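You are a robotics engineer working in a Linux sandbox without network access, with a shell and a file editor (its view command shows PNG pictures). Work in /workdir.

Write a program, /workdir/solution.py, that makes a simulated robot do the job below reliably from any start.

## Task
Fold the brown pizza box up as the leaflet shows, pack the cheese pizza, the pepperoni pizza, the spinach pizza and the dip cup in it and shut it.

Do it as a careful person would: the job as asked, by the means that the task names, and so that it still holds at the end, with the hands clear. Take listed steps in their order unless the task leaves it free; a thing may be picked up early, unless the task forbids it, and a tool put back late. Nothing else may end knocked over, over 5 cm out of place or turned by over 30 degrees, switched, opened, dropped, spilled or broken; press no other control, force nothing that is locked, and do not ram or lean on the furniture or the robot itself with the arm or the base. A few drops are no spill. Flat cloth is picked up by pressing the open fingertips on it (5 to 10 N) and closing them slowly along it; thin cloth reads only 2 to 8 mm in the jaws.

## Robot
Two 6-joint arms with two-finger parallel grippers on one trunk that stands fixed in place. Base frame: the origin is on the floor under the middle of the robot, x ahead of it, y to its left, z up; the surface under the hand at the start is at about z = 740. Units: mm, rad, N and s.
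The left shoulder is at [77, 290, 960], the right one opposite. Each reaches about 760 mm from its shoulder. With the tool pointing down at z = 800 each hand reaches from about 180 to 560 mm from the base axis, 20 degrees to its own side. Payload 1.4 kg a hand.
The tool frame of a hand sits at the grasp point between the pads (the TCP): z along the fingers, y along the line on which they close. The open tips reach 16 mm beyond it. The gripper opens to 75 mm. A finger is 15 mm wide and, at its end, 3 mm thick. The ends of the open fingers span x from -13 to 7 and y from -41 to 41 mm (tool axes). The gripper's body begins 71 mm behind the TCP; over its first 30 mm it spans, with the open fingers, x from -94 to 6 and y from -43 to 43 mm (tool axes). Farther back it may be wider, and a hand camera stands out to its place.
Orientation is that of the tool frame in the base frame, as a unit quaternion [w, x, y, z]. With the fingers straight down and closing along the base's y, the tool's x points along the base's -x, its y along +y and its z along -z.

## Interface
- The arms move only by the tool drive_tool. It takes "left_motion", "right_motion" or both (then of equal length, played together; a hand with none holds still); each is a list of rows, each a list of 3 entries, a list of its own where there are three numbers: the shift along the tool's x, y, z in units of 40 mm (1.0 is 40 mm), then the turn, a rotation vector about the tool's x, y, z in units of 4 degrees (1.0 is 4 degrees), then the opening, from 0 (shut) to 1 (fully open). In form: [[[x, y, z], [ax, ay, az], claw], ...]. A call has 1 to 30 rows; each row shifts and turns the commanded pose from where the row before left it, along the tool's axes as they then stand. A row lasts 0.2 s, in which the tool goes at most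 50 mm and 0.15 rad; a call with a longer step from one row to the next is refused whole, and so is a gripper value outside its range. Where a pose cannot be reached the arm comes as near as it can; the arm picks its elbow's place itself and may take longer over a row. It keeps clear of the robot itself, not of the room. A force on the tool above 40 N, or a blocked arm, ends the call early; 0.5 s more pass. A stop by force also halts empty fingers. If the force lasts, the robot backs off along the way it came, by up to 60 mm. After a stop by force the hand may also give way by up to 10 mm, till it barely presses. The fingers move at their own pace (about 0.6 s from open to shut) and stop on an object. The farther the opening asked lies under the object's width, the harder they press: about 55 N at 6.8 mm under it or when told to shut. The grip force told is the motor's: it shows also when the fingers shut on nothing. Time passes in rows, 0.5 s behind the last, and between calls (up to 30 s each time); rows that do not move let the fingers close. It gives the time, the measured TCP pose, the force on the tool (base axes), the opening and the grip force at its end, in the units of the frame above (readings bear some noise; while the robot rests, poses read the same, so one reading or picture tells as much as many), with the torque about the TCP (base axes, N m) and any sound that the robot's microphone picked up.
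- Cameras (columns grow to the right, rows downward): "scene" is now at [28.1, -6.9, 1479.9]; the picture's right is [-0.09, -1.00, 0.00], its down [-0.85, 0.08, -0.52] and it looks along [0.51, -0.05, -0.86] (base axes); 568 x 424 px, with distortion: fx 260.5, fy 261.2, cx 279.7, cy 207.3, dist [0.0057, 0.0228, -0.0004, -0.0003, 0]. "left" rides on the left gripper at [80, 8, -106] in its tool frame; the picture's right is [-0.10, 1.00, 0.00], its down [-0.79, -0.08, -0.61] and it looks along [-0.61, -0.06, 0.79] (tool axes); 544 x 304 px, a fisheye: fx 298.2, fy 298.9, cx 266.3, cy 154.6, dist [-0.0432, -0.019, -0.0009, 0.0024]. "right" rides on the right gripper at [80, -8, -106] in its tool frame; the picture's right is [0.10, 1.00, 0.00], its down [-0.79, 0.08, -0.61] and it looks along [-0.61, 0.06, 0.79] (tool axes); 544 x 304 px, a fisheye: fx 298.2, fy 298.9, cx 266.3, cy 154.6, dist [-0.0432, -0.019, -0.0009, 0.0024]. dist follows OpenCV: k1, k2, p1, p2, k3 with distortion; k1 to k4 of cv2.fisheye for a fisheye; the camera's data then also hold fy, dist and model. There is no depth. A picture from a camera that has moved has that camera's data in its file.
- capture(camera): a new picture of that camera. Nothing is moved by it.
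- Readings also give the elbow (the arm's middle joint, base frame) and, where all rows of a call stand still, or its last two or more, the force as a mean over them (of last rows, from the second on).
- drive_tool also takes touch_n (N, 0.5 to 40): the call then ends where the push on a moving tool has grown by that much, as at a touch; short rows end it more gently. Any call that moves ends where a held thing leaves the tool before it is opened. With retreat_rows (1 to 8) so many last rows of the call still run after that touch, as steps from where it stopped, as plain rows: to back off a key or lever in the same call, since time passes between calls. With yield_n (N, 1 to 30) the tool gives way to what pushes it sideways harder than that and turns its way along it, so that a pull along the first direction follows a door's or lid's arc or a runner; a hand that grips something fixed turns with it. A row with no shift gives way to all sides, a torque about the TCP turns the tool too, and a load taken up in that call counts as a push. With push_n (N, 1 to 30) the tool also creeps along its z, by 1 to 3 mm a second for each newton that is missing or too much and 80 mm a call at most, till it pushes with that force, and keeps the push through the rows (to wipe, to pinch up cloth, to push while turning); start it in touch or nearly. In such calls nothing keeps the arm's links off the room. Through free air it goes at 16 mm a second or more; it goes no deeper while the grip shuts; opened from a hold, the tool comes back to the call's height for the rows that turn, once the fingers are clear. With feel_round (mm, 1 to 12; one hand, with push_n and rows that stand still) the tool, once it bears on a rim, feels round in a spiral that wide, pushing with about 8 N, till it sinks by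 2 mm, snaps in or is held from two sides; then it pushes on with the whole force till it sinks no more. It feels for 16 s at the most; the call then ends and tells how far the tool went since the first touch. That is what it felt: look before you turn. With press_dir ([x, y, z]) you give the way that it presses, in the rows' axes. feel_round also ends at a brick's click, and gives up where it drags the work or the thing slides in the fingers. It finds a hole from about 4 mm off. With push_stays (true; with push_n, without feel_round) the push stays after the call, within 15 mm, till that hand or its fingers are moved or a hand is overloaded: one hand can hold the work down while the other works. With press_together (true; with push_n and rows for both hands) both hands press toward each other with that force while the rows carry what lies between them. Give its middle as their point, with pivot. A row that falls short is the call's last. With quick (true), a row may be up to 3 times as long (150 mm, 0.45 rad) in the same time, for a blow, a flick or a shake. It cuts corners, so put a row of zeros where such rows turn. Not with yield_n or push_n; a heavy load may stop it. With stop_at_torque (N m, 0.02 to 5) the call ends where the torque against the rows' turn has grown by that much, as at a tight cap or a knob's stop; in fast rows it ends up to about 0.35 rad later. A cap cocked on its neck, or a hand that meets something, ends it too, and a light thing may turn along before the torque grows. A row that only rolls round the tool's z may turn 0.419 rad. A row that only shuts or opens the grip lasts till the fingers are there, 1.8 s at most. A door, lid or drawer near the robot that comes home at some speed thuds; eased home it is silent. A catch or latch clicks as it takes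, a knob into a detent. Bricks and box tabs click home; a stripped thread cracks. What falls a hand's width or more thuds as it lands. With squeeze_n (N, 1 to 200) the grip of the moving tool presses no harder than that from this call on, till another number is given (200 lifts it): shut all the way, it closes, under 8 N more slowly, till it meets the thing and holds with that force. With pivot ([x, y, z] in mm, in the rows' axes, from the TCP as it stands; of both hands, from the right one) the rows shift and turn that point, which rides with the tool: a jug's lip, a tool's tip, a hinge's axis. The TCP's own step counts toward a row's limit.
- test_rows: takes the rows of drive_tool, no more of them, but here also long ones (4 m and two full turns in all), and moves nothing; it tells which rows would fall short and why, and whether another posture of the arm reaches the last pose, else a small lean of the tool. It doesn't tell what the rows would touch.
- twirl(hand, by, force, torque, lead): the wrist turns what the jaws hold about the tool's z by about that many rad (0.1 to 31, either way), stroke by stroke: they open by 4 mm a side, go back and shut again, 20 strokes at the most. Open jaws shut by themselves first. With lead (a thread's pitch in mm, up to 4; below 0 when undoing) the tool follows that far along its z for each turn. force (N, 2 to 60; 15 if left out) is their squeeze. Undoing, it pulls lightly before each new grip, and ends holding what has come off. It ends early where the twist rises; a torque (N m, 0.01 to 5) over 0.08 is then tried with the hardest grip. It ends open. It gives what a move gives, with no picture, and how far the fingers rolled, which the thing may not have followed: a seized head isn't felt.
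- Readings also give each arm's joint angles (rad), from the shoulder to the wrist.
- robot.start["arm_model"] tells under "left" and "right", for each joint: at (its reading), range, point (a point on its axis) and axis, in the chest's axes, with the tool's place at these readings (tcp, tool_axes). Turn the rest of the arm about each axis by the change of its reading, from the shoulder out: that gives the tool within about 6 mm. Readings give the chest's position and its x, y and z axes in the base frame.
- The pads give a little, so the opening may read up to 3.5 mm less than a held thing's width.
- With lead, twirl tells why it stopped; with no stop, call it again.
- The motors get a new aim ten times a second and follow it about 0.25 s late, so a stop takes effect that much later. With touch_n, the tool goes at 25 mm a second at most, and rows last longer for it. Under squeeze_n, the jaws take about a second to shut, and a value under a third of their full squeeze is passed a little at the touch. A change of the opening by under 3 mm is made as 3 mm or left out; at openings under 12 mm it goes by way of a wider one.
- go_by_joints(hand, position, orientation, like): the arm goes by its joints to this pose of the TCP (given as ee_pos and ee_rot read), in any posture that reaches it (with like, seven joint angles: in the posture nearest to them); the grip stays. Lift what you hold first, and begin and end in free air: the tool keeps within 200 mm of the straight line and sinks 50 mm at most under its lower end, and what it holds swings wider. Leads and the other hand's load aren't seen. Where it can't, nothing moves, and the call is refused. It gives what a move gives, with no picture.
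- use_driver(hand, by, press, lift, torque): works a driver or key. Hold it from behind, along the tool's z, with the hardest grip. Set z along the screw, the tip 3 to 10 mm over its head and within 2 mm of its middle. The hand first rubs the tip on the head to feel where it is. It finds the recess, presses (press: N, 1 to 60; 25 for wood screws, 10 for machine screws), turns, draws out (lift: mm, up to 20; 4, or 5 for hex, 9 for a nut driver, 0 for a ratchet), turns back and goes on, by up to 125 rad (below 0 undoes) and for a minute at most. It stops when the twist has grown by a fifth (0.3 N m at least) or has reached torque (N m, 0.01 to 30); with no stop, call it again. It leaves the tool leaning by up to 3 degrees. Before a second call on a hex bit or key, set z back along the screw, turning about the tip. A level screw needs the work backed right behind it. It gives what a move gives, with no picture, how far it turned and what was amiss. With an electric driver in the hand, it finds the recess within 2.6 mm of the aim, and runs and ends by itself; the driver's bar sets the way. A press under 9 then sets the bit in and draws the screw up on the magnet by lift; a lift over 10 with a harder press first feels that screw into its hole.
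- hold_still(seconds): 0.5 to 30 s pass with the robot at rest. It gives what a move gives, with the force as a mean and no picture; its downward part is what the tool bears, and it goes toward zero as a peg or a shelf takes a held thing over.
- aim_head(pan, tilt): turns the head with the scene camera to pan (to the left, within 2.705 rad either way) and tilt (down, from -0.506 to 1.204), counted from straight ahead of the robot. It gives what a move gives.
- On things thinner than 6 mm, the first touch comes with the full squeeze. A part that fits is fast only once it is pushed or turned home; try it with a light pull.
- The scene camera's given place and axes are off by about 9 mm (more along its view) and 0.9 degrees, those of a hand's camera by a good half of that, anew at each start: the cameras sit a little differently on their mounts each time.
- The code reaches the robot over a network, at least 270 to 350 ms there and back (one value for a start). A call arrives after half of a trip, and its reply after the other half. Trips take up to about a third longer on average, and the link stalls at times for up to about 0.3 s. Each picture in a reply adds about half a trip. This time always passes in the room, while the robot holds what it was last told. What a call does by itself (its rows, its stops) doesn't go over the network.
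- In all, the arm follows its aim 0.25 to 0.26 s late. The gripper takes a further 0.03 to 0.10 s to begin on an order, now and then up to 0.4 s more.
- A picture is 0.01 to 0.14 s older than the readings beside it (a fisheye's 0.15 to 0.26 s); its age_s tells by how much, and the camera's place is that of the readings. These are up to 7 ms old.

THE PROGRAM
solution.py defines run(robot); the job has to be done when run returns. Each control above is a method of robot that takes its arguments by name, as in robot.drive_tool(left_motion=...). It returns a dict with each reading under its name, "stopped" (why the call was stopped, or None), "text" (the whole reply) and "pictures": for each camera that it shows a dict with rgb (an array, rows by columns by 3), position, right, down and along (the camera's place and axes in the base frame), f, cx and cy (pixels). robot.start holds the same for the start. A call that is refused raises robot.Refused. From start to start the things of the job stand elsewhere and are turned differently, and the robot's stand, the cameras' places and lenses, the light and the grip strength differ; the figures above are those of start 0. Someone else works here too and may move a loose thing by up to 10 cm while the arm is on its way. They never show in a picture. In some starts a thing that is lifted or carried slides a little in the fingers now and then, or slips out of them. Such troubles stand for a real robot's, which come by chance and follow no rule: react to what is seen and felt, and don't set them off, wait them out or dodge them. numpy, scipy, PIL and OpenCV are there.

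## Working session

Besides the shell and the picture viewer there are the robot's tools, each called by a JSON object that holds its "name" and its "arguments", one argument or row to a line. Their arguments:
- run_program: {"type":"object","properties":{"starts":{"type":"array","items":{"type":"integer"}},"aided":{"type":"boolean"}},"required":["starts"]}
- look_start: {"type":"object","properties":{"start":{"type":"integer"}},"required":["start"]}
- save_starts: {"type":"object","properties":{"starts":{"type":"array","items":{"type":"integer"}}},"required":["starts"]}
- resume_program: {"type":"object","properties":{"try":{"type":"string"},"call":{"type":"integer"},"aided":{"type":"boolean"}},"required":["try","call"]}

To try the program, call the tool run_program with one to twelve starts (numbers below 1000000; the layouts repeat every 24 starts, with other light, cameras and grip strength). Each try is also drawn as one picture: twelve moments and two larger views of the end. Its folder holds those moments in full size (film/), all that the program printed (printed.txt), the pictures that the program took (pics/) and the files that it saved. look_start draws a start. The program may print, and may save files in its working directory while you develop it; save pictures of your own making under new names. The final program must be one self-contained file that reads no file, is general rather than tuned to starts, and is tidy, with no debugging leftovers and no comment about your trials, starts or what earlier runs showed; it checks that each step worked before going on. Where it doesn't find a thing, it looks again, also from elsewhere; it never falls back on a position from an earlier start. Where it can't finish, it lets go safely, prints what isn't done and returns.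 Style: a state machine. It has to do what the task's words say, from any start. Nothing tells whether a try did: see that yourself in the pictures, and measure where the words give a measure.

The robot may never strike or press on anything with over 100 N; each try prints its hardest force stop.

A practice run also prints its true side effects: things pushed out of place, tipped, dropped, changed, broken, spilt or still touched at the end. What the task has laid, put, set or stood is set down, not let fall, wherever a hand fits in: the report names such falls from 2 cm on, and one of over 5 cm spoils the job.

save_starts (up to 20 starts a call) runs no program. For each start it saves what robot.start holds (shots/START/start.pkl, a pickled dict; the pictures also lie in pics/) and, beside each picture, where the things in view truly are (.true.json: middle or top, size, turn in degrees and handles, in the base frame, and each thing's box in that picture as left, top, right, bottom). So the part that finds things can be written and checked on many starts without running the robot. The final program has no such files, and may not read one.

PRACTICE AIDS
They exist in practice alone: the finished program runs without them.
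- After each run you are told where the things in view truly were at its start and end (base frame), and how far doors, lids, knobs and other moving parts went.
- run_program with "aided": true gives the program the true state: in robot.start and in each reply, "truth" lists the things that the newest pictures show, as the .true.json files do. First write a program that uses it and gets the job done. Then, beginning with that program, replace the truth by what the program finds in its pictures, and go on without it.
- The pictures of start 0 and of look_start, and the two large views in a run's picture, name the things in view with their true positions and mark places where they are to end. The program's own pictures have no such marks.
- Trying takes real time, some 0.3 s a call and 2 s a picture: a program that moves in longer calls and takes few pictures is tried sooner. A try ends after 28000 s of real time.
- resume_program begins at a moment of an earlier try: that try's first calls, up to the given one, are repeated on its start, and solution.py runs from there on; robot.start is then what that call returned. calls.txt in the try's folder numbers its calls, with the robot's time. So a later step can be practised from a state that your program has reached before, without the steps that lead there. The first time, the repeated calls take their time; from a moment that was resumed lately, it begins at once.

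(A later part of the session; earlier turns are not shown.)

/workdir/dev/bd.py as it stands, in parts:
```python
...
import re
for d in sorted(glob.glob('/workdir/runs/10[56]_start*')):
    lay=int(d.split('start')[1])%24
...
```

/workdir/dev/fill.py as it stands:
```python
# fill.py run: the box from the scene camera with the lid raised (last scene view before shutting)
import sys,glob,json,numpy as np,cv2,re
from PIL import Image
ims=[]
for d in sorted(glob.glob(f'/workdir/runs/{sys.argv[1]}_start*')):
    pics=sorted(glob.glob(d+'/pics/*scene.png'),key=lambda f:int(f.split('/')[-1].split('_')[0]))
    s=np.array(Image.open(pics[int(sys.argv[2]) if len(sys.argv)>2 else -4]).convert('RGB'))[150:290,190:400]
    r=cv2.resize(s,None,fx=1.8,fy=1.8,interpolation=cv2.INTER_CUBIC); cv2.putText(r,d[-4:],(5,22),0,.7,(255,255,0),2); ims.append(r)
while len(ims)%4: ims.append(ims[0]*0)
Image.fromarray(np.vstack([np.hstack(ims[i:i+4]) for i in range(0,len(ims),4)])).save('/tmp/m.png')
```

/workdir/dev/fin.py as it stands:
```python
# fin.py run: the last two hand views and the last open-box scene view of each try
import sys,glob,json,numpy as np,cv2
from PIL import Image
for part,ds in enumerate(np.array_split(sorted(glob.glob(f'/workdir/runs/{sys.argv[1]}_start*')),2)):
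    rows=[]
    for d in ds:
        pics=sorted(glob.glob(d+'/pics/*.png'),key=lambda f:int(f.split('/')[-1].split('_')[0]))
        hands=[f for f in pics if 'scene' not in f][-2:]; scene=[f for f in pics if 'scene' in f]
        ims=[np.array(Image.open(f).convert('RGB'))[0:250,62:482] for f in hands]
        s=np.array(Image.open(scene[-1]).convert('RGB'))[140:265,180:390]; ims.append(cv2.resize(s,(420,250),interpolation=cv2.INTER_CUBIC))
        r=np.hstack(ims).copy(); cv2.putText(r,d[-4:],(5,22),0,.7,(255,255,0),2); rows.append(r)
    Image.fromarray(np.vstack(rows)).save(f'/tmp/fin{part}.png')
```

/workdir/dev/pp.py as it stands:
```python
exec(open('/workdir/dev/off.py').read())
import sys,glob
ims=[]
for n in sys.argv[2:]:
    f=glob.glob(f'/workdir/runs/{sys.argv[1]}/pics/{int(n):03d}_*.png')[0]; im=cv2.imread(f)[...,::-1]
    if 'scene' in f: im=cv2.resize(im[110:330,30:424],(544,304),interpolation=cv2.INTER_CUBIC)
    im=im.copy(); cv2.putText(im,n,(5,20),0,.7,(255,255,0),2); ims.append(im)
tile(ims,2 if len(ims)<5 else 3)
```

```bash
cd /workdir && cp solution.py clean_108.py && cp -r src src_108 && python3 dev/fin.py 108 && python3 dev/fill.py 108; python3 - <<'Q'
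import cv2,numpy as np
a,b=cv2.imread('/tmp/fin0.png'),cv2.imread('/tmp/fin1.png')
cv2.imwrite('/tmp/fin.png',cv2.resize(np.hstack([a,b]),None,fx=.62,fy=.62,interpolation=cv2.INTER_AREA))
Q
ls runs/108_start9620/pics | grep png | sort -n | tr '\n' ' ' | sed 's/.png//g; s/_scene/s/g; s/_left/l/g; s/_right/r/g'
```

```text
000l 000r 000s 007s 008s 012l 016l 020l 024l 028l 032l 038r 042r 046r 050r 054r 058r 061s 062s 087s 111s 133s 143s 168s 171l 176r 185s 208s 211l 216l 224s 237s 240l 244l 252s 265s 268l 272l 280s 293s 296l 300l 308s 320s 323l 327l 336s 348s 351l 355l 364s 381s 384l 388l 410s 431s 439s 462s 465l 469r 479s 493s 496l 500l 508s 522s 525l 529l 535s 556s 559l 563l 569s 584s 587l 591l 611s 618s 631s 634l 638r 646s 659s 662l 666r 675s 692s 695r 699r 706s 730s 733r 737r 744s 754s 757r 761r 767s 791s 794r 798r 809s 832s 835r 839r 846s 857s 860r 864r 868l 871l 880s 886s 889r 892r 906s 907s 910r 913r 923s 929s 932l 935l 945s 951s 954r 957r 966s 972s 979s 1001s 1004r 1008r 1012s 1033s 1036l 1040l 1047s 1050l 1054r 
```

View /tmp/m.png

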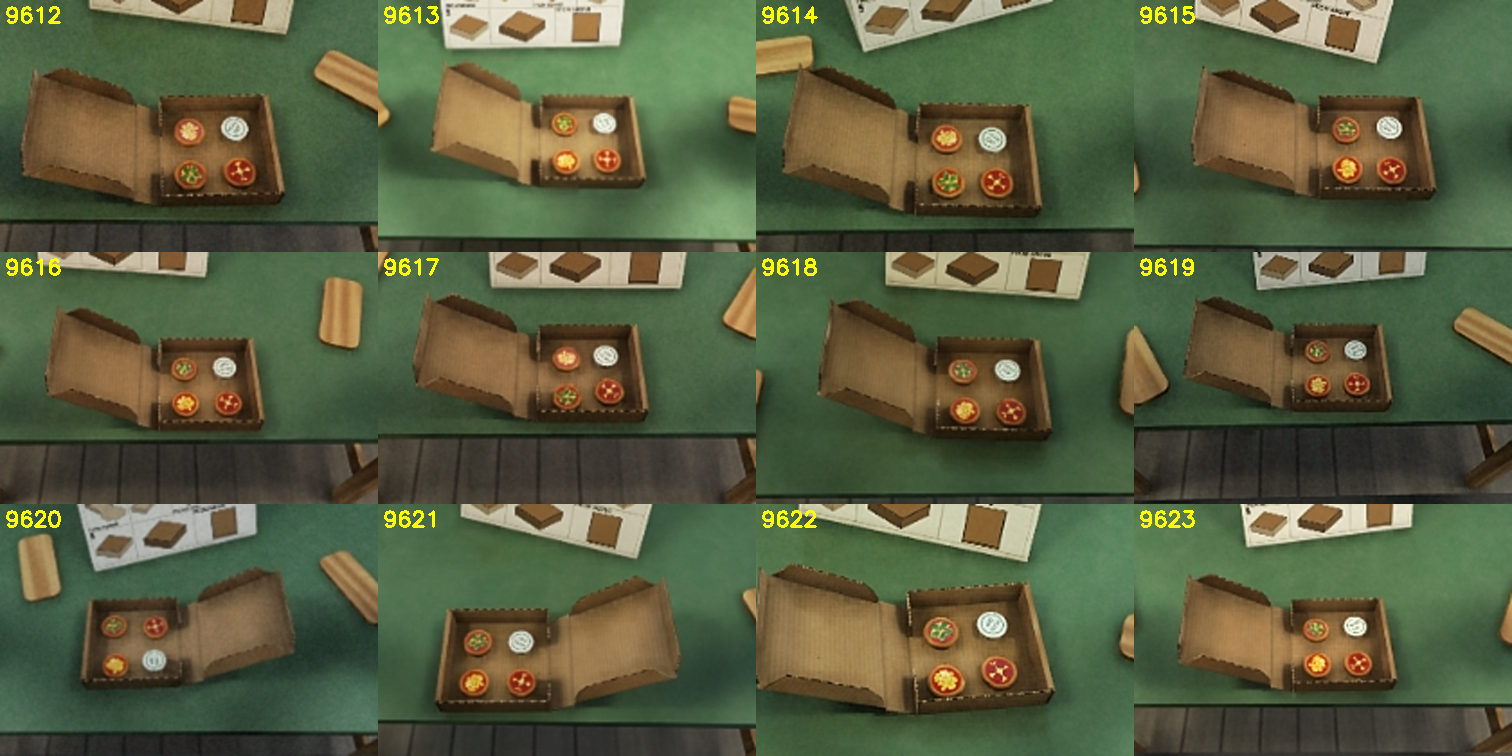

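View /tmp/fin.png

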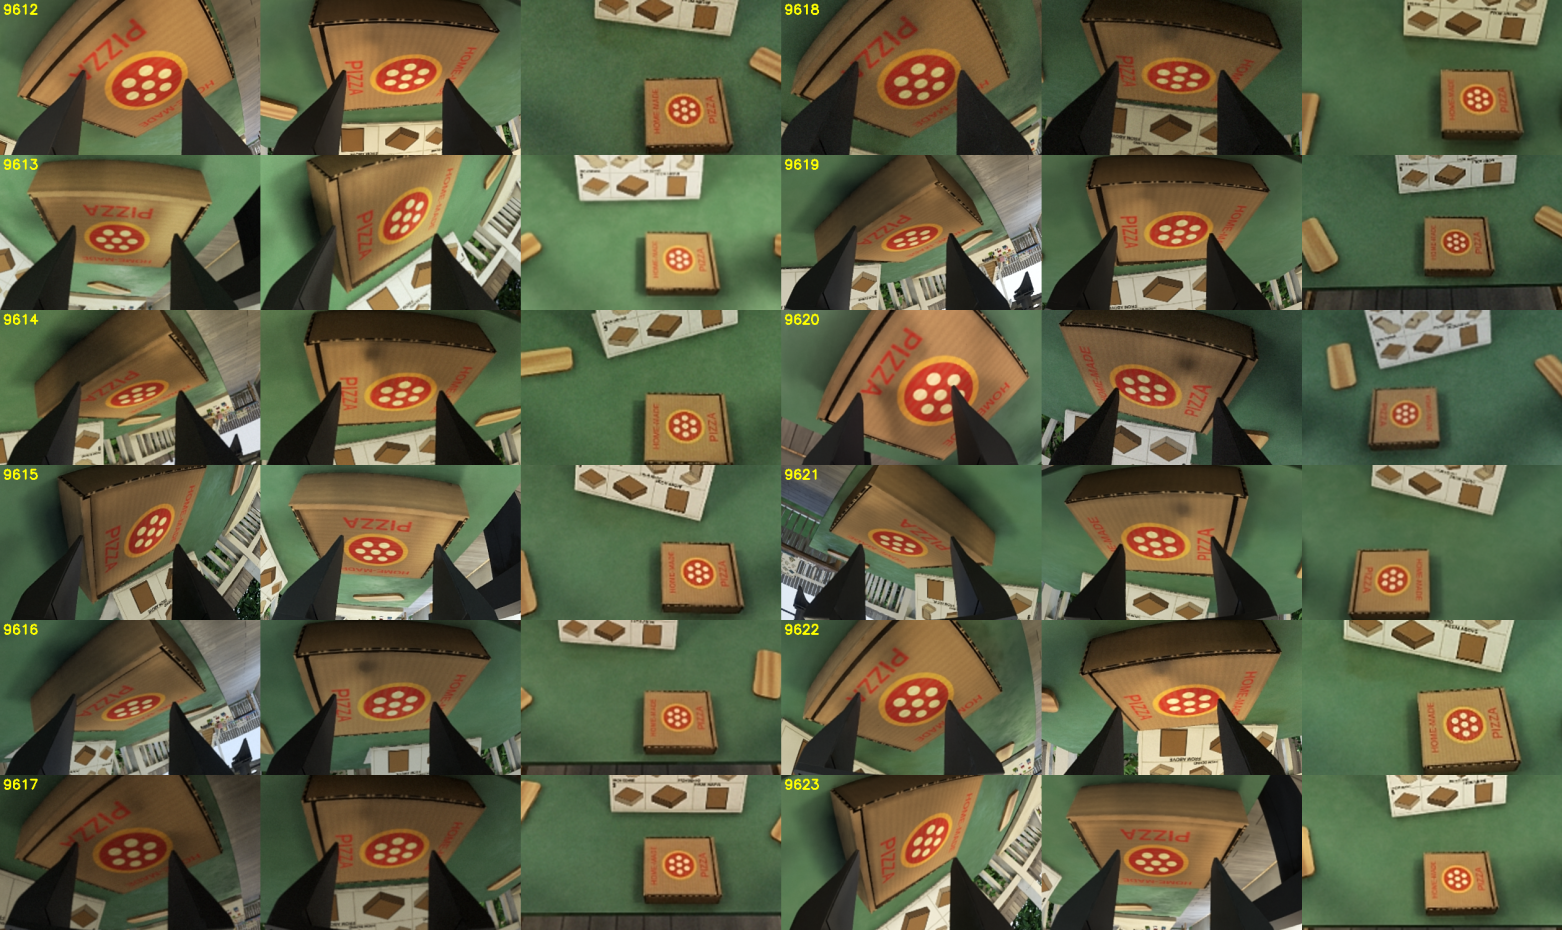

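```bash
cd /workdir && python3 dev/pp.py 108_start9620 185 208 237 265 293 320 348 381 410 886 906 929; sed -i 's/10\[56\]_start\*/108_start*/' dev/bd.py; OMP_NUM_THREADS=1 python3 dev/bd.py | grep "^17\|^20"
```

```text
17 [724. 428.] n 474 479 off [ 9. -9.] moved [-10.  -1.] | [ 628.5 -457. ] n 346 355 off [ 18.6 -10.8] moved [ 0.8 -0.1]
20 [626. 311.] n 386 392 off [-4.6 -8.2] moved [ 0.4 -0.1] | [ 558.5 -441.5] n 421 430 off [ 7.  -6.2] moved [-1.7 -1. ]
```

View /tmp/m.png

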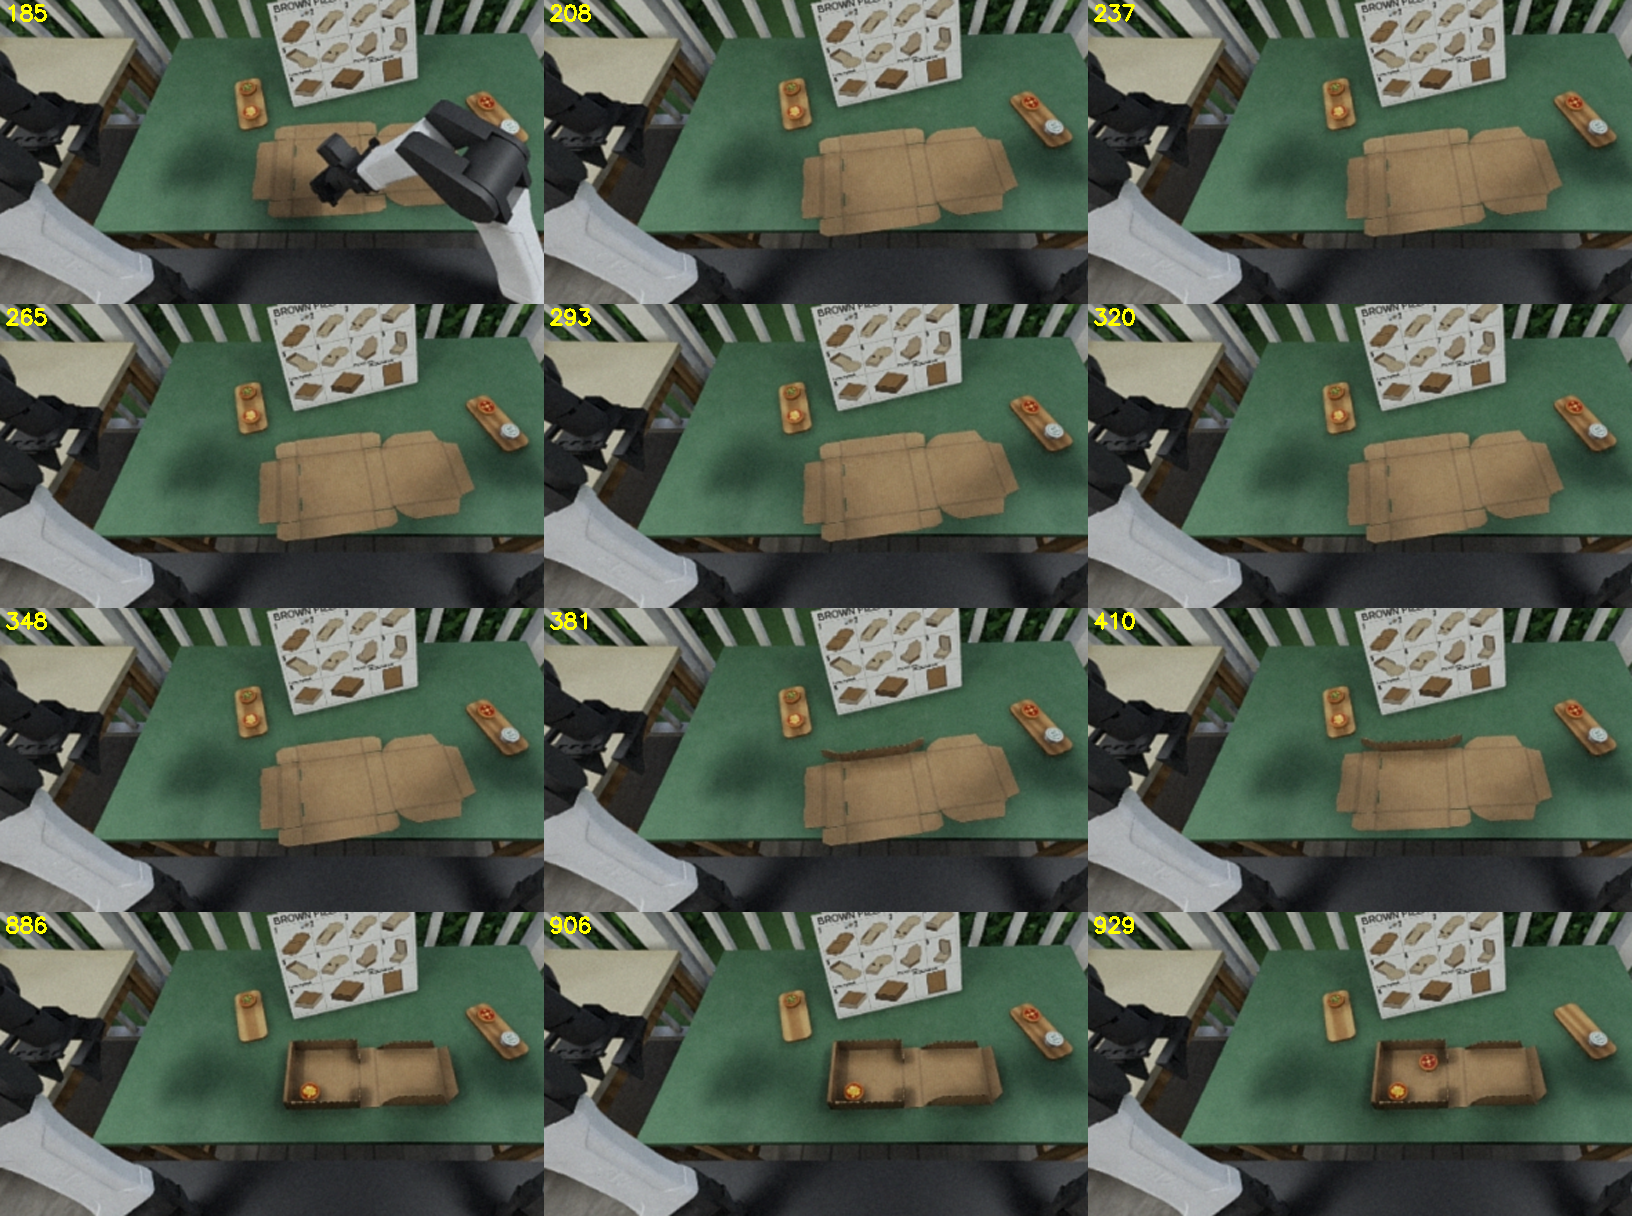

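```bash
cd /workdir && cat dev/slips.py | head -40; grep -n "def team" -A 32 src/f_hands.py | cut -d- -f2-; grep -n "def variety" -A 6 src/*.py | cut -d- -f3-; grep -n "def work" -A 14 src/f_hands.py | cut -d- -f2-; grep -n "def unsettle" -A 8 src/*.py | cut -d- -f3-
```

```text
import re,glob,sys,numpy as np
rows=[]
for d in sorted(glob.glob('/workdir/runs/*_start*')):
    r=int(d.split('/')[-1][:3])
    if r<int(sys.argv[1]) or (len(sys.argv)>2 and r>int(sys.argv[2])): continue
    try: T=open(d+'/detail.txt').read(); Pr=open(d+'/printed.txt').read()
    except: continue
    parts=re.split(r'^#(\d+) == (\w+) t=\d+\n',T,flags=re.M); prev=parts[0]
    for n,kind,body in zip(parts[1::3],parts[2::3],parts[3::3]):
        fits=re.findall(r'fit \w+ [\d.]+ \[([^\]]*)\]',prev); pl=re.findall(r'place \[[^\]]*\] \d+ \d+ ([\d.]+)',prev); prev+=body
        m=re.search(r'team ([\d.]+) (\w+) \[([^\]]*)\] \[([^\]]*)\] holder \[([^\]]*)\]',body)
        if kind not in('wing','side','flap') or not m or not fits: continue
        c=np.array(fits[-1].split(),float); p=np.array(m[3].split(),float); z=np.array(m[4].split(','),float)
        h=m[2][0]; L=[l for l in body.split('\n') if re.match(rf'#\d+ (land|bend) {h} ',l)]
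        def g(l,k): return np.array(re.search(rf' {k} \[([^\]]*)\]',l)[1].split(),float)
        land=[l for l in L if ' land ' in l]; B=[l for l in L if ' bend ' in l]
        res=re.search(rf'\[{n} {kind}\](.*?)(?=\n\[|\Z)',Pr,re.S); res=res[1].strip().replace('\n',' ') if res else ''
        got=re.search(r'got (\S+)',res); slip='slipped' in res or 'ended early' in res
        name=kind if kind=='flap' else ('far ' if p[0]>0 else 'near ')+kind
        mode='pry' if land else 'hang' if p[2]<0 else 'up'
        rows.append((name,mode,d.split('/')[-1].replace('_start',':'),n,h,round(c[0]+p[0]),round(c[1]),round(p[1]),z.tolist(),float(pl[-1]) if pl else 0,round(g(land[-1],'F')[2]) if land else '',round(np.linalg.norm(g(B[1],'f')[:2])) if land and len(B)>1 else '',len(B),'SLIP' if slip else 'ok',got[1] if got else ''))
import collections
S=collections.defaultdict(lambda:[0,0])
for r in rows: S[r[:2]][r[-2]=='SLIP']+=1
print(dict(S))
import os
for r in sorted(rows):
    if re.search(os.environ.get('PAT','xxx'),r[0]+' '+r[1]): print(*r)
if os.environ.get('COMP'):
    exec(open('/workdir/dev/off.py').read()); out=collections.defaultdict(list)
    for r in rows:
        arm=Arm(1 if r[4]=='l' else -1); z=unit(V(*r[8])); lid=-1 if r[6]>0 else 1
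        o=Y*lid if r[0]=='flap' else X if r[0][0]=='f' else -X; p=V(r[5] if r[0]!='flap' else r[5],r[6]+lid*r[7],742)
        best=None
        for s in (1,-1):
            y=unit(s*o-z*(z@o)*s); R=np.c_[np.cross(y,z),y,z]; q=arm.joints(p,R,) if 0 else arm.joints(p-R@V(4,37.5*s,16),R)
            if best is None or slack(q)>best[0]: best=slack(q),q
        J=arm.jacobian(best[1],p)[:3]; C=(J/STIFFNESS)@J.T/1000
        out[r[0],r[1],'same' if (r[4]=='l')==(lid>0) else 'opp'].append((-o@C@-o,Z@C@-o,Z@C@Z,r[-2]=='SLIP'))
    for k,v in sorted(out.items()):
493:    def team(self, options, spots, boxes, grip=0.):
        """Of the options (cost, hand, parts of its aims), the best together with a press of the other hand on one of the spots."""
        best = 20., None
        options = [(cost + self.strain(hand, sum(parts, [])[::2]) + self.variety(), hand, parts) for cost, hand, parts in options]
        for cost, hand, parts in sorted(options, key=lambda option: option[0])[:16]:
            if cost + 1 < best[0]:
                aims = sum((part[::-3] for part in parts), [parts[0][0], parts[0][0].shifted(25 * Z)])
                more, stance = self.brace(hand, aims, spots, boxes, best[0] - cost, grip)
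                if stance:
                    best = cost + more, (hand, parts, stance)
        if best[1] is None:
            raise NoRoom('the two hands find no room')
        hand, parts, stance = best[1]
        say('team', round(best[0], 1), hand.name, (parts[0][0].point - self.box.centre) @ self.box.axes, parts[0][0].R[:, 2].round(2).tolist(), 'holder', (stance.point - self.box.centre) @ self.box.axes, stance.R[:, 2].round(2).tolist())
        return best[1]

    def bend(self, hand, strokes, stance, press, dwell, far_enough=lambda tip: False, more=0.):
        """One hand presses the card down; the other makes its strokes on a panel till its fingertip has gone far enough, with so many
        newtons more than planned where the card springs. It dwells before the last stroke, which lets the panel go."""
        holder, first, offset, slips = self.other(hand), strokes[0][0].but(force=0 * Z), 0 * Z, 0
        self.park(hand)
        self.unsettle(3, 1)
        self.press(holder, stance, press)
        self.expect_box()
        self.travel(hand, first.shifted(22 * Z))
        if strokes[0][0].force[2] < 0 and self.land(hand, first):
            offset = (hand.now(first.tip).point[2] - TABLE) * Z
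        for stroke in strokes[:-1]:
            aims = [aim.shifted(offset, force=aim.force + more * aim.springy * unit(aim.force * [1, 1, 0])) for aim in stroke]
            self.work(hand, aims, speed=5, squeeze_n=stroke[-1].squeeze)
            peek(hand, 'stroke')
            tip = hand.now(hand.aim.tip).point
            if hand.aim.springy and far_enough(tip):
src/f_hands.py:489:    def variety(self, size=None):
        """A little chance in the costs, so that a step that has failed is tried in another way."""
        return self.chance.random(size) * min(self.failures, 3)

    def team(self, options, spots, boxes, grip=0.):
        """Of the options (cost, hand, parts of its aims), the best together with a press of the other hand on one of the spots."""
        best = 20., None
350:    def work(self, hand, aims, **options):
        holder = self.other(hand)
        self.follow(dict(zip((hand, holder), self.bearing(holder.aim, aims))), **options)

    def viewpoints(self, hand, targets, distances):
        """Aims from which the hand's camera sees one of the targets just ahead of the open fingers, and their joints."""
        R = self.AXES[self.TILTS < 45][:, None, None]
        offset = hand.mount[0] - TIPS + V(-.44, 0, .9) * V(*distances)[:, None]
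        points = np.array(targets)[:, None] - apply(R, offset)
        R = np.broadcast_to(R, (*points.shape, 3)).reshape(-1, 3, 3)
        points = points.reshape(-1, 3)
        q, other = hand.joints(points, R, TIPS), self.other(hand)
        good = np.flatnonzero((slack(q) > 8) & (points[:, 2] > TABLE + 75))
        good = good[(self.clearance(hand, q[good], 1, self.obstacles()) > 25)
                    & (gap(hand.balls(q[good], 1, GUARD), other.balls(other.sent, other.aim.grip, GUARD)) > 25)]
src/e_rig.py:356:    def unsettle(self, mm, degrees):
        """Notes that the box may have moved by about so much."""
        self.doubt[30:, 30:] += np.diag(V(mm, mm, degrees) ** 2)

    def fit(self, view, skip=(), least=.6, earlier=(), bold=1):
        """Refines the state by a view of the box, but for the panels to skip, and keeps earlier views true to it.
        Tells whether the box is there as thought."""
        H = view.depends.copy()
        H[:3, 30:] = -np.c_[X, Y, np.radians(np.cross(Z, view.p - self.box.centre))]
```

```bash
cd /workdir && ls -d runs/*20 runs/*44 runs/*21 2>/dev/null | tr '\n' ' '; echo; awk '/== side/{c++} c>=1&&c<=3' runs/101_start7220/detail.txt | grep -v "fit\|stroke TRUE\| travel \| park " | cut -c1-175 | head -90
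```

```text
runs/072_start20 runs/073_start20 runs/073_start21 runs/074_start20 runs/074_start21 runs/076_start20 runs/076_start21 runs/084_start20 runs/085_start21 runs/088_start20 runs/090_start21 runs/091_start1220 runs/092_start1220 runs/093_start2421 runs/097_start2420 runs/098_start2420 runs/100_start1220 runs/100_start2420 runs/101_start7220 runs/101_start7221 runs/104_start7221 runs/106_start4820 runs/106_start4821 runs/108_start9620 runs/108_start9621 
#88 == side t=194
#88 team 4.9 left [148. -60.   0.] [-0.17, -0.48, -0.86] holder [-35.  -0.   3.] [0.52, 0.17, -0.84]
#90 land r aim [-35.  -0.   8.] off [-0.8 -1.6  1. ] f [0. 0. 0.] load [ 2.3 -1.4 -2.6] F [-0.5  0.3  2.1] w 0.0 
#91 land r aim [-35.  -0.   2.] off [ 0.  -1.6  2.4] f [0. 0. 0.] load [ 2.7 -2.  -5. ] F [-1.1  0.3  4.9] w 0.0 
#92 land r aim [-35.   -0.    0.3] off [ 0.6 -1.9  3.9] f [0. 0. 0.] load [ 4.7 -3.9 -9.2] F [-2.1  2.5  6.8] w 0.0 
#93 press r aim [-34.9  -0.2   3.7] off [-5.9  2.5 -6.9] f [  0.   0. -27.] load [ -4.9   5.5 -13.5] F [-0.7 -0.1 21.2] w 0.0 
#94 bear_down r aim [-34.9  -0.2  -0.3] off [-7.3  3.  -5.8] f [  0.   0. -27.] load [ -2.    3.2 -20.5] F [-1.8  1.  23.9] w 0.0 
#95 bear_down r aim [-34.9  -0.2  -2.7] off [-7.4  4.3 -5.8] f [  0.   0. -27.] load [ -1.    1.9 -22.5] F [-1.4  3.1 26.1] w 0.0 
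#96 bear_down r aim [-34.9  -0.2  -4. ] off [-7.7  4.  -4.8] f [  0.   0. -27.] load [  0.9   0.3 -26.7] F [-6.4  6.7 30.5] w 0.0 
#97 whereabouts [4. 4.] 0.0 0.0
#99 land l aim [147.9 -60.    5. ] off [-1.1 -1.6  3.4] f [0. 0. 0.] load [ 0.2  0.9 -2.6] F [-0.2 -0.2  2.6] w 75.0 
#100 land l aim [147.9 -60.   -1. ] off [-1.  -1.7  1.1] f [0. 0. 0.] load [ 0.2  0.6 -0.7] F [-8.  -2.6  1.8] w 75.0 
#101 land l aim [147.9 -60.   -2.7] off [-1.  -1.2  1.6] f [0. 0. 0.] load [ 0.3  0.6 -0.9] F [-7.9 -1.1  0.5] w 75.0 
#102 land l aim [147.9 -60.   -4.4] off [-1.1 -0.9  2.4] f [0. 0. 0.] load [ 0.5  0.6 -1.5] F [-7.9 -1.4  2.6] w 74.9 
#103 land l aim [147.9 -60.   -6.1] off [-0.5 -2.   3.7] f [0. 0. 0.] load [ 0.6  1.4 -4.1] F [-4.5 -1.6  5. ] w 74.9 
#104 land l aim [147.9 -60.   -7.8] off [-0.6 -1.9  5.2] f [0. 0. 0.] load [ 1.   1.8 -6.2] F [-5.1 -2.   6.2] w 74.9 
#105 bend l aim [147.9 -60.   -1.7] off [-1.7 -1.1 -0.1] f [ 0.  0. -7.] load [-0.   0.2 -7. ] F [5.8 0.8 9.8] w 74.8 
#105 bend r aim [-34.9  -0.2  -4. ] off [-7.3  3.5 -4.7] f [  0.   0. -27.] load [  0.6   0.6 -26. ] F [-4.7  4.5 28.7] w 0.0 
#106 bend l aim [139.9 -60.   -1.7] off [-10.4   4.4  -2.7] f [-22.5   7.7  -7. ] load [-20.8   4.6  -1. ] F [18.1 -3.5  9.5] w 75.0 
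#106 bend r aim [-34.9  -0.2  -4. ] off [0.5 1.6 0. ] f [ 13.5  -4.6 -27. ] load [ 12.9  -4.9 -25.7] F [-15.2   9.8  29.1] w 0.0 
#107 bend l aim [151.3 -60.   16.5] off [-0.6  1.5  3.9] f [0. 0. 0.] load [ 0.  -0.1 -3.2] F [-9.1 -1.8  0.5] w 75.0 
#107 bend r aim [-34.9  -0.2  -4. ] off [ 1.5 -3.1 -0.1] f [  0.   0. -27.] load [ -5.4   5.4 -17.8] F [ 0.8  1.3 21.3] w 0.0 
#108 bend l aim [151.7 -60.   -1.7] off [-4.6 -0.9  2.3] f [ 0.  0. -7.] load [ 1.1  0.5 -9.5] F [-0.4  1.   8.1] w 74.8 
#108 bend r aim [-34.9  -0.2  -4. ] off [ 1.6 -2.9 -0.3] f [  0.   0. -27.] load [ -5.7   5.6 -17.5] F [ 0.6 -0.6 21.8] w 0.0 
#109 bend l aim [139.3 -60.   -1.7] off [-0.1  3.5  0.1] f [-12.    4.1  -7. ] load [-12.6   2.5  -5.6] F [10.7 -2.8 10.2] w 75.0 
#109 bend r aim [-34.9  -0.2  -4. ] off [ 7.  -3.1  2.7] f [  7.2  -2.5 -27. ] load [ -0.2   2.9 -16.4] F [-3.4  1.8 18.2] w 0.0 
#110 bend l aim [128.5 -60.   21.6] off [-34.2   7.9   2.9] f [-9.4  3.4  7.1] load [-0.1  0.1  2.6] F [ 6.2  1.4 -2.7] w 75.0 
#110 bend r aim [-34.9  -0.2  -4. ] off [ 5.  -3.3  1.4] f [  5.6  -2.1 -27. ] load [ -1.3   3.6 -16.6] F [-3.3  5.1 25. ] w 0.0 
#111 bend l aim [103.1 -60.   35.6] off [-25.6   6.8   0.2] f [-6.9  3.   3.1] load [0.4 0.2 0.1] F [ 7.3  2.4 -3.1] w 56.0 
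#111 bend r aim [-34.9  -0.2  -4. ] off [ 4.9 -2.9  1.5] f [  4.1  -1.8 -27. ] load [ -2.5   3.5 -17. ] F [-3.5  2.1 22.2] w 0.0 
#112 bend l aim [103.1 -60.   35.6] off [-2.3  0.8 -3. ] f [0. 0. 0.] load [ 0.3 -1.   3.1] F [ 5.6  2.2 -1.3] w 56.0 
#112 bend r aim [-34.9  -0.2  -4. ] off [ 1.7 -2.5 -1.5] f [  0.   0. -27.] load [ -7.7   7.2 -13.4] F [-2.5  3.  22.7] w 0.0 
#113 withdraw l aim [ 78.6 -75.2  68.1] off [-1.1 -0.7 -3.1] f [0. 0. 0.] load [-0.2 -0.8  3.6] F [ 0.6  0.3 -3. ] w 71.0 
#116 withdraw r aim [-51.9   3.   23.5] off [ 1.  -2.2 -1.1] f [0. 0. 0.] load [-4.1  4.1  8.7] F [ 3.4 -2.7 -3.9] w 15.1 
#119 whereabouts [8. 4.] 0.0 189.5
#119 place [395.  54. 740.] 15 90 226.0 620.0 {'chee': [578.0, 288.0, 752.0], 'pepp': [595.0, -420.0, 752.0], 'spin': [670.0, 315.0, 752.0], 'dip ': [502.0, -459.0, 752.0]}
#121 look_from l aim [ 64.6 -54.8  75.2] off [-0.6 -2.9  1.3] f [0. 0. 0.] load [ 1.1  1.8 -4.4] F [-0.2 -0.6  2. ] w 75.0 
#125 look_from r aim [62.4 45.3 77.4] off [0.  1.4 2.2] f [0. 0. 0.] load [ 1.6 -1.7 -4.3] F [ 0.7 -0.3  1.9] w 74.6 
#127 got 3/4 0/0 2/0
#127  TRUE [409.  63.   3.] 0 {}
#127 == shift t=296
#129 land l aim [ 30. -40.   8.] off [-1.   1.2  2.3] f [0. 0. 0.] load [ 1.  -0.2 -4.6] F [-0.2 -0.6  1.7] w 0.0 
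#130 land l aim [ 30. -40.   2.] off [-0.9  0.5  2.4] f [0. 0. 0.] load [ 0.8 -0.1 -4.8] F [-0.7  0.6  1.5] w 0.0 
#131 land l aim [ 30.  -40.    0.3] off [-1.8  0.2  2.5] f [0. 0. 0.] load [ 0.8 -0.1 -4.9] F [0.2 0.1 4.7] w 0.0 
#132 land l aim [ 30.  -40.   -1.4] off [-2.1  0.7  3.7] f [0. 0. 0.] load [ 1.3 -0.1 -7.4] F [-3.2 -2.3  6.8] w 0.0 
#133 press l aim [ 30.  -40.    2.3] off [-2.4  0.6 -0.4] f [  0.   0. -10.] load [ 0.2 -0.5 -9.5] F [ 2.7  2.2 10.8] w 0.0 
#135 land r aim [ 30. 260.   8.] off [-0.7 -0.2  1.3] f [0. 0. 0.] load [ 0.6  0.  -3.5] F [-3.   0.5  2.6] w 0.0 
#136 land r aim [ 30. 260.   2.] off [ 0.1 -0.5  2.1] f [0. 0. 0.] load [ 0.7  0.1 -5.2] F [-0.   0.2  2.1] w 0.0 
#137 land r aim [ 30.  260.    0.3] off [-0.4  0.1  1.8] f [0. 0. 0.] load [ 0.8 -0.1 -4.7] F [-0.6  0.3  1.9] w 0.0 
#138 land r aim [ 30.  260.   -1.4] off [0.1 1.2 2.8] f [0. 0. 0.] load [ 1.  -0.6 -6.6] F [-3.3 -0.5  4. ] w 0.0 
#139 land r aim [ 30.  260.   -3.1] off [-0.3  0.9  3.7] f [0. 0. 0.] load [ 1.2 -0.5 -8.6] F [-5.1  0.5  8.6] w 0.0 
#140 press r aim [ 30.  259.9   0.9] off [-0.7  0.2  0.1] f [  0.   0. -10.] load [  0.3  -0.  -10.9] F [-0.9  0.3 10.4] w 0.0 
#141 drag l aim [ 13.4 -29.7   2.3] off [ 6.2 -3.  -0.2] f [ -3.6   2.4 -10. ] load [-5.6  3.8 -8.1] F [ 5.3 -1.8 11.6] w 0.0 
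#141 drag r aim [  7.5 270.3   0.9] off [10.3 -4.6 -1.3] f [ -4.    1.6 -10. ] load [-7.1  3.4 -2.9] F [ 5.4 -3.2 10.8] w 0.0 
#142 drag l aim [  3.6 -24.9   2.3] off [ 6.6 -1.6 -0.1] f [ -3.6   2.4 -10. ] load [-5.5  3.4 -8.2] F [ 6.4 -2.  11.6] w 0.0 
#142 drag r aim [ -6.4 276.5   0.9] off [11.2 -4.6 -0.8] f [ -4.    1.6 -10. ] load [-6.8  3.3 -3.6] F [ 5.6 -3.5  9.5] w 0.0 
#143 drag l aim [  3.6 -24.9   2.3] off [ 6.5 -1.5 -0.1] f [ -3.6   2.4 -10. ] load [-5.5  3.3 -8.3] F [ 6.  -1.7 10.8] w 0.0 
#143 drag r aim [ -6.4 276.5   0.9] off [11.3 -4.5 -0.7] f [ -4.    1.6 -10. ] load [-6.8  3.2 -3.8] F [ 5.2 -3.2 10.3] w 0.0 
#144 drag l aim [ 10.2 -26.4   2.2] off [ 3.  -1.7  0.1] f [  0.   0. -10.] load [-1.1  0.6 -9.6] F [-1.6 -2.6 10.3] w 0.0 
#144 drag r aim [  4.9 272.    0.3] off [ 3.6 -2.2  0.2] f [  0.   0. -10.] load [-0.8  0.7 -9.1] F [ 0.9  0.3 15.8] w 0.0 
#145 let_up l aim [ 10.2 -26.4  32.2] off [ 0.5 -1.2 -3.4] f [0. 0. 0.] load [-0.9  0.2  6.9] F [ 0.2  0.1 -2.8] w 0.0 
#145 let_up r aim [  4.9 272.   30.3] off [ 0.8 -2.5 -3.1] f [0. 0. 0.] load [-0.5  1.1  8.4] F [ 0.8  0.3 -2.3] w 0.0 
#148 whereabouts [-8. -8.] 0.0 712.5
#148 place [395.  48. 740.] 18 134 226.0 616.0 {'chee': [570.0, 288.0, 752.0], 'pepp': [592.0, -422.0, 752.0], 'spin': [665.0, 312.0, 752.0], 'dip ': [502.0, -462.0, 752.0]}
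#148 == side t=344
#148 team 6.2 left [148. -60.   0.] [-0.19, -0.48, -0.86] holder [-35.  -0.   3.] [0.52, 0.17, -0.84]
#150 land r aim [-35.  -0.   8.] off [-2.9  1.3  1.6] f [0. 0. 0.] load [  6.5  -5.8 -13.1] F [-0.1  0.7  2.9] w 0.0 
#151 land r aim [-35.  -0.   2.] off [-3.  -0.2  2.2] f [0. 0. 0.] load [  7.1  -5.9 -14.5] F [-2.5  3.5  4.2] w 0.0 
#152 land r aim [-35.   -0.    0.3] off [-0.5 -2.6  3.3] f [0. 0. 0.] load [ 4.6 -3.5 -9.7] F [-3.8  3.7  7.7] w 0.0 
#153 press r aim [-34.9  -0.2   3.3] off [-6.6  2.  -6.2] f [  0.   0. -27.] load [ -3.5   5.4 -16.6] F [-1.5  2.  21.4] w 0.0 
#154 bear_down r aim [-34.9  -0.2  -0.7] off [-8.   3.6 -6.8] f [  0.   0. -27.] load [ -2.1   3.9 -19.2] F [-3.1  3.1 25.8] w 0.0 
#155 bear_down r aim [-34.9  -0.2  -2.9] off [-7.8  3.7 -5. ] f [  0.   0. -27.] load [  1.    0.7 -26.6] F [-4.8  5.9 28.3] w 0.0 
#156 whereabouts [4. 8.] 0.0 17.5
#158 land l aim [148. -60.   5.] off [ 0.4 -2.3  3.2] f [0. 0. 0.] load [ 0.4  1.6 -4.3] F [-0.9 -0.2  2.3] w 75.0 
#159 land l aim [148. -60.  -1.] off [ 0.4 -1.7  3.3] f [0. 0. 0.] load [ 0.5  1.4 -4. ] F [-1.1  0.1  2.6] w 75.0 
#160 land l aim [148.  -60.   -2.7] off [-0.3 -1.3  2.5] f [0. 0. 0.] load [ 0.5  0.9 -2.4] F [-8.5 -2.6  1.4] w 75.0 
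#161 land l aim [148.  -60.   -4.4] off [-0.3 -1.2  3.7] f [0. 0. 0.] load [ 0.7  1.2 -3.7] F [-5.7 -2.3  3.4] w 75.0 
#162 land l aim [148.  -60.   -6.1] off [ 0.  -2.2  4.9] f [0. 0. 0.] load [ 0.9  2.  -6.6] F [-8.8 -3.   7.2] w 74.8 
#163 bend l aim [147.9 -60.   -1. ] off [-0.9 -2.1 -0.4] f [ 0.  0. -7.] load [ 0.4  0.8 -7.3] F [-6.8 -2.2  6.5] w 74.9 
#163 bend r aim [-34.9  -0.2  -2.9] off [-7.8  3.5 -5.1] f [  0.   0. -27.] load [  0.4   1.3 -25.1] F [-3.4  4.3 27.4] w 0.0 
#164 bend l aim [139.9 -60.   -1. ] off [-9.1  4.7 -2.8] f [-26.1   8.9  -7. ] load [-24.    5.5   1. ] F [21.1 -6.5 12.4] w 75.1 
#164 bend r aim [-34.9  -0.2  -2.9] off [-0.2  0.4  1.1] f [ 15.7  -5.4 -27. ] load [ 17.  -7. -30.] F [-15.7  11.5  29.4] w 0.0 
#165 bend l aim [ 66.3 -44.1  42.5] off [0. 0. 0.] f [0. 0. 0.] load [0. 0. 0.] F [-1.7 -1.7 -0.8] w 75.0 
#165 bend r aim [-30.4  -5.1   3.7] off [0. 0. 0.] f [0. 0. 0.] load [0. 0. 0.] F [-1.1  0.5  5.9] w 0.0 
#166 withdraw l aim [ 75.9 -62.1  70.9] off [-0.5  1.4 -2.1] f [0. 0. 0.] load [ 1.2 -1.5  4.5] F [-3.2 -1.1 -1. ] w 75.0 
#169 withdraw r aim [-48.6   0.8  32.9] off [-0.6  0.3 -3.4] f [0. 0. 0.] load [-4.4  4.4 11.6] F [ 2.5 -3.2 -3.6] w 15.0 
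#172 whereabouts [4. 8.] 0.0 97.5
#172 place [395.  72. 740.] 6 80 226.0 624.0 {'chee': [575.0, 290.0, 752.0], 'pepp': [595.0, -422.0, 752.0], 'spin': [670.0, 318.0, 752.0], 'dip ': [504.0, -462.0, 752.0]}
#174 look_from l aim [108.  -24.9  83.7] off [ 0.5 -1.9  0.2] f [0. 0. 0.] load [-0.3  0.6  0.4] F [1.8 0.1 0.9] w 75.0 
#178 look_from r aim [112.7  29.5  77.2] off [-3.   2.3  0.5] f [0. 0. 0.] load [ 0.3 -0.3 -1.8] F [ 2.  -1.5  1.6] w 74.5 
```

```bash
cd /workdir && PAT='far side pry' python3 dev/slips.py 90 | cut -c1-150 | sort -k7,7n -k6,6n | awk '{ $1="";$2="";$3=""; print }' | head -70
```

```text
   [47, 11], ('near side', 'hang'): [31, 0], ('far wing', 'pry'): [48, 6], ('far wing', 'up'): [8, 6], ('near wing', 'hang'): [31,
   101:7219 256 r 518 -149 -30 [-0.19, -0.02, -0.98] 331.59999999999997 7 23 14 ok 94/94
   101:7219 221 r 521 -150 0 [-0.19, -0.02, -0.98] 334.0 7 20 8 SLIP 1/1
   097:2414 86 r 524 -80 -60 [-0.19, 0.25, -0.95] 270.0 7 23 14 ok 89/90
   101:7221 109 l 526 81 0 [-0.19, -0.48, -0.86] 286.0 6 19 14 ok 88/89
   090:3 68 l 528 0 60 [-0.19, -0.48, -0.86] 274.0 6 23 13 ok 95/94
   091:1214 89 r 529 -82 -60 [-0.19, 0.25, -0.95] 274.0 6 23 14 ok 94/94
   097:2423 89 r 529 -80 -60 [-0.19, 0.26, -0.95] 274.0 5 23 14 ok 88/89
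   101:7211 177 r 529 -62 -60 [-0.19, 0.25, -0.95] 278.0 9 19 14 ok 88/88
   091:1220 110 l 530 58 -30 [-0.2, -0.47, -0.86] 226.0 7 23 14 ok 93/94
   101:7220 148 l 530 44 -60 [-0.19, -0.48, -0.86] 226.0 7 28 3 SLIP 54/52
   097:2406 68 r 534 -45 -60 [-0.19, -0.02, -0.98] 330.0 6 23 14 ok 93/93
   091:1223 69 r 535 -91 -60 [-0.19, 0.25, -0.95] 274.0 7 23 14 ok 91/91
   097:2412 87 r 535 -83 -30 [-0.19, 0.25, -0.95] 278.0 8 23 14 ok 93/93
   090:4 69 r 536 -86 -60 [-0.19, 0.48, -0.86] 274.0 7 23 13 ok 94/94
   090:7 86 r 536 -58 -60 [-0.19, 0.48, -0.86] 278.0 6 23 13 ok 90/91
   091:1206 68 r 536 -39 -30 [-0.2, 0.47, -0.86] 330.0 10 25 8 SLIP 4/3
   091:1211 67 r 536 -68 -60 [-0.19, 0.25, -0.95] 274.0 8 24 14 ok 93/93
   097:2408 212 r 536 -86 -30 [-0.19, 0.48, -0.86] 282.0 6 23 14 ok 95/94
   091:1208 68 r 537 -85 -30 [-0.19, 0.48, -0.86] 278.0 5 23 14 ok 96/95
   090:21 88 l 538 84 -30 [-0.19, -0.48, -0.86] 278.0 6 23 13 ok 94/94
   101:7206 66 r 539 -46 -60 [-0.19, -0.02, -0.98] 330.0 6 23 14 ok 95/94
   090:10 69 r 540 -86 -60 [-0.19, 0.48, -0.86] 214.0 5 23 13 ok 94/95
   090:17 70 r 540 -82 -60 [-0.19, -0.02, -0.98] 338.0 6 23 13 ok 90/90
   091:1205 66 r 540 -70 -60 [-0.2, 0.47, -0.86] 326.0 5 24 14 ok 95/95
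   097:2420 87 l 540 54 -60 [-0.18, -0.48, -0.86] 226.0 6 23 14 ok 94/94
   091:1209 87 r 541 -84 -60 [-0.19, 0.48, -0.86] 330.0 6 24 14 ok 95/94
   091:1200 66 r 542 -92 -60 [-0.18, 0.48, -0.86] 286.0 5 23 14 ok 94/94
   101:7208 66 r 542 -87 -30 [-0.19, 0.48, -0.86] 286.0 6 23 14 ok 94/95
   090:16 68 r 543 -79 -30 [-0.2, 0.47, -0.86] 334.0 6 23 13 ok 91/92
   097:2405 68 r 543 -76 -60 [-0.2, 0.47, -0.86] 322.0 7 24 8 SLIP 6/5
   091:1202 67 r 544 -84 -60 [-0.19, 0.48, -0.86] 222.0 8 23 14 ok 95/94
   097:2400 67 r 544 -92 -60 [-0.19, 0.48, -0.86] 282.0 6 23 14 ok 93/94
   101:7211 101 r 544 -66 -60 [-0.21, 0.47, -0.86] 274.0 8 28 8 SLIP 10/10
   101:7219 126 r 544 -158 0 [-0.19, 0.48, -0.86] 330.0 5 20 8 SLIP 1/0
   091:1212 86 r 545 -85 0 [-0.2, 0.47, -0.86] 286.0 6 23 14 ok 91/91
   091:1222 66 r 545 -74 0 [-0.18, 0.48, -0.86] 230.0 8 23 14 ok 94/95
   097:2411 404 r 545 -65 -60 [-0.21, 0.47, -0.86] 274.0 6 24 14 ok 88/89
   090:13 66 r 546 -103 -30 [-0.19, 0.47, -0.86] 230.0 8 23 13 ok 95/94
   097:2402 67 r 546 -86 -60 [-0.19, 0.48, -0.86] 226.0 6 23 14 ok 93/95
   097:2405 103 r 546 -78 -60 [-0.19, 0.47, -0.86] 322.0 5 26 14 ok 93/94
   097:2422 66 r 546 -80 0 [-0.19, 0.48, -0.86] 234.0 5 23 14 ok 94/94
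   101:7211 69 r 546 -71 -30 [-0.21, 0.47, -0.86] 278.0 5 23 8 SLIP 1/0
   101:7219 163 r 546 -158 0 [-0.19, 0.48, -0.86] 334.0 6 24 8 SLIP 1/0
   090:1 111 r 547 -32 -60 [-0.2, 0.47, -0.86] 286.0 5 23 13 ok 95/95
   101:7202 68 r 547 -84 -60 [-0.19, 0.48, -0.86] 222.0 6 23 14 ok 94/94
   101:7222 68 r 547 -78 0 [-0.19, 0.48, -0.86] 234.0 6 23 14 ok 94/94
   090:19 182 r 548 -158 30 [-0.2, 0.47, -0.86] 338.0 7 23 13 ok 94/94
   101:7220 88 l 548 55 -60 [-0.17, -0.48, -0.86] 226.0 6 24 8 SLIP 3/4
   101:7215 108 r 550 -159 30 [-0.19, 0.48, -0.86] 226.0 7 23 14 ok 95/94
   090:18 104 r 551 -138 0 [-0.2, 0.47, -0.86] 230.0 6 23 13 ok 95/94
   101:7213 108 r 551 -132 0 [-0.19, 0.48, -0.86] 230.0 6 28 8 SLIP 2/3
   091:1206 104 r 552 -36 -60 [-0.2, 0.47, -0.86] 326.0 7 29 14 ok 52/49
   097:2409 69 r 553 -100 -30 [-0.19, 0.48, -0.86] 330.0 6 24 14 ok 91/92
   090:19 144 r 554 -161 0 [-0.2, 0.47, -0.86] 335.59999999999997 7 16 8 SLIP 1/0
   090:15 69 r 555 -146 0 [-0.2, 0.47, -0.86] 234.0 7 23 13 ok 95/95
   101:7210 88 r 556 -80 -60 [-0.19, 0.48, -0.86] 230.0 8 23 14 ok 93/93
   101:7213 143 r 558 -129 -30 [-0.19, 0.48, -0.86] 230.0 6 19 14 ok 95/94
   101:7218 106 r 564 -150 0 [-0.19, 0.48, -0.86] 234.0 7 23 14 ok 96/95
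```

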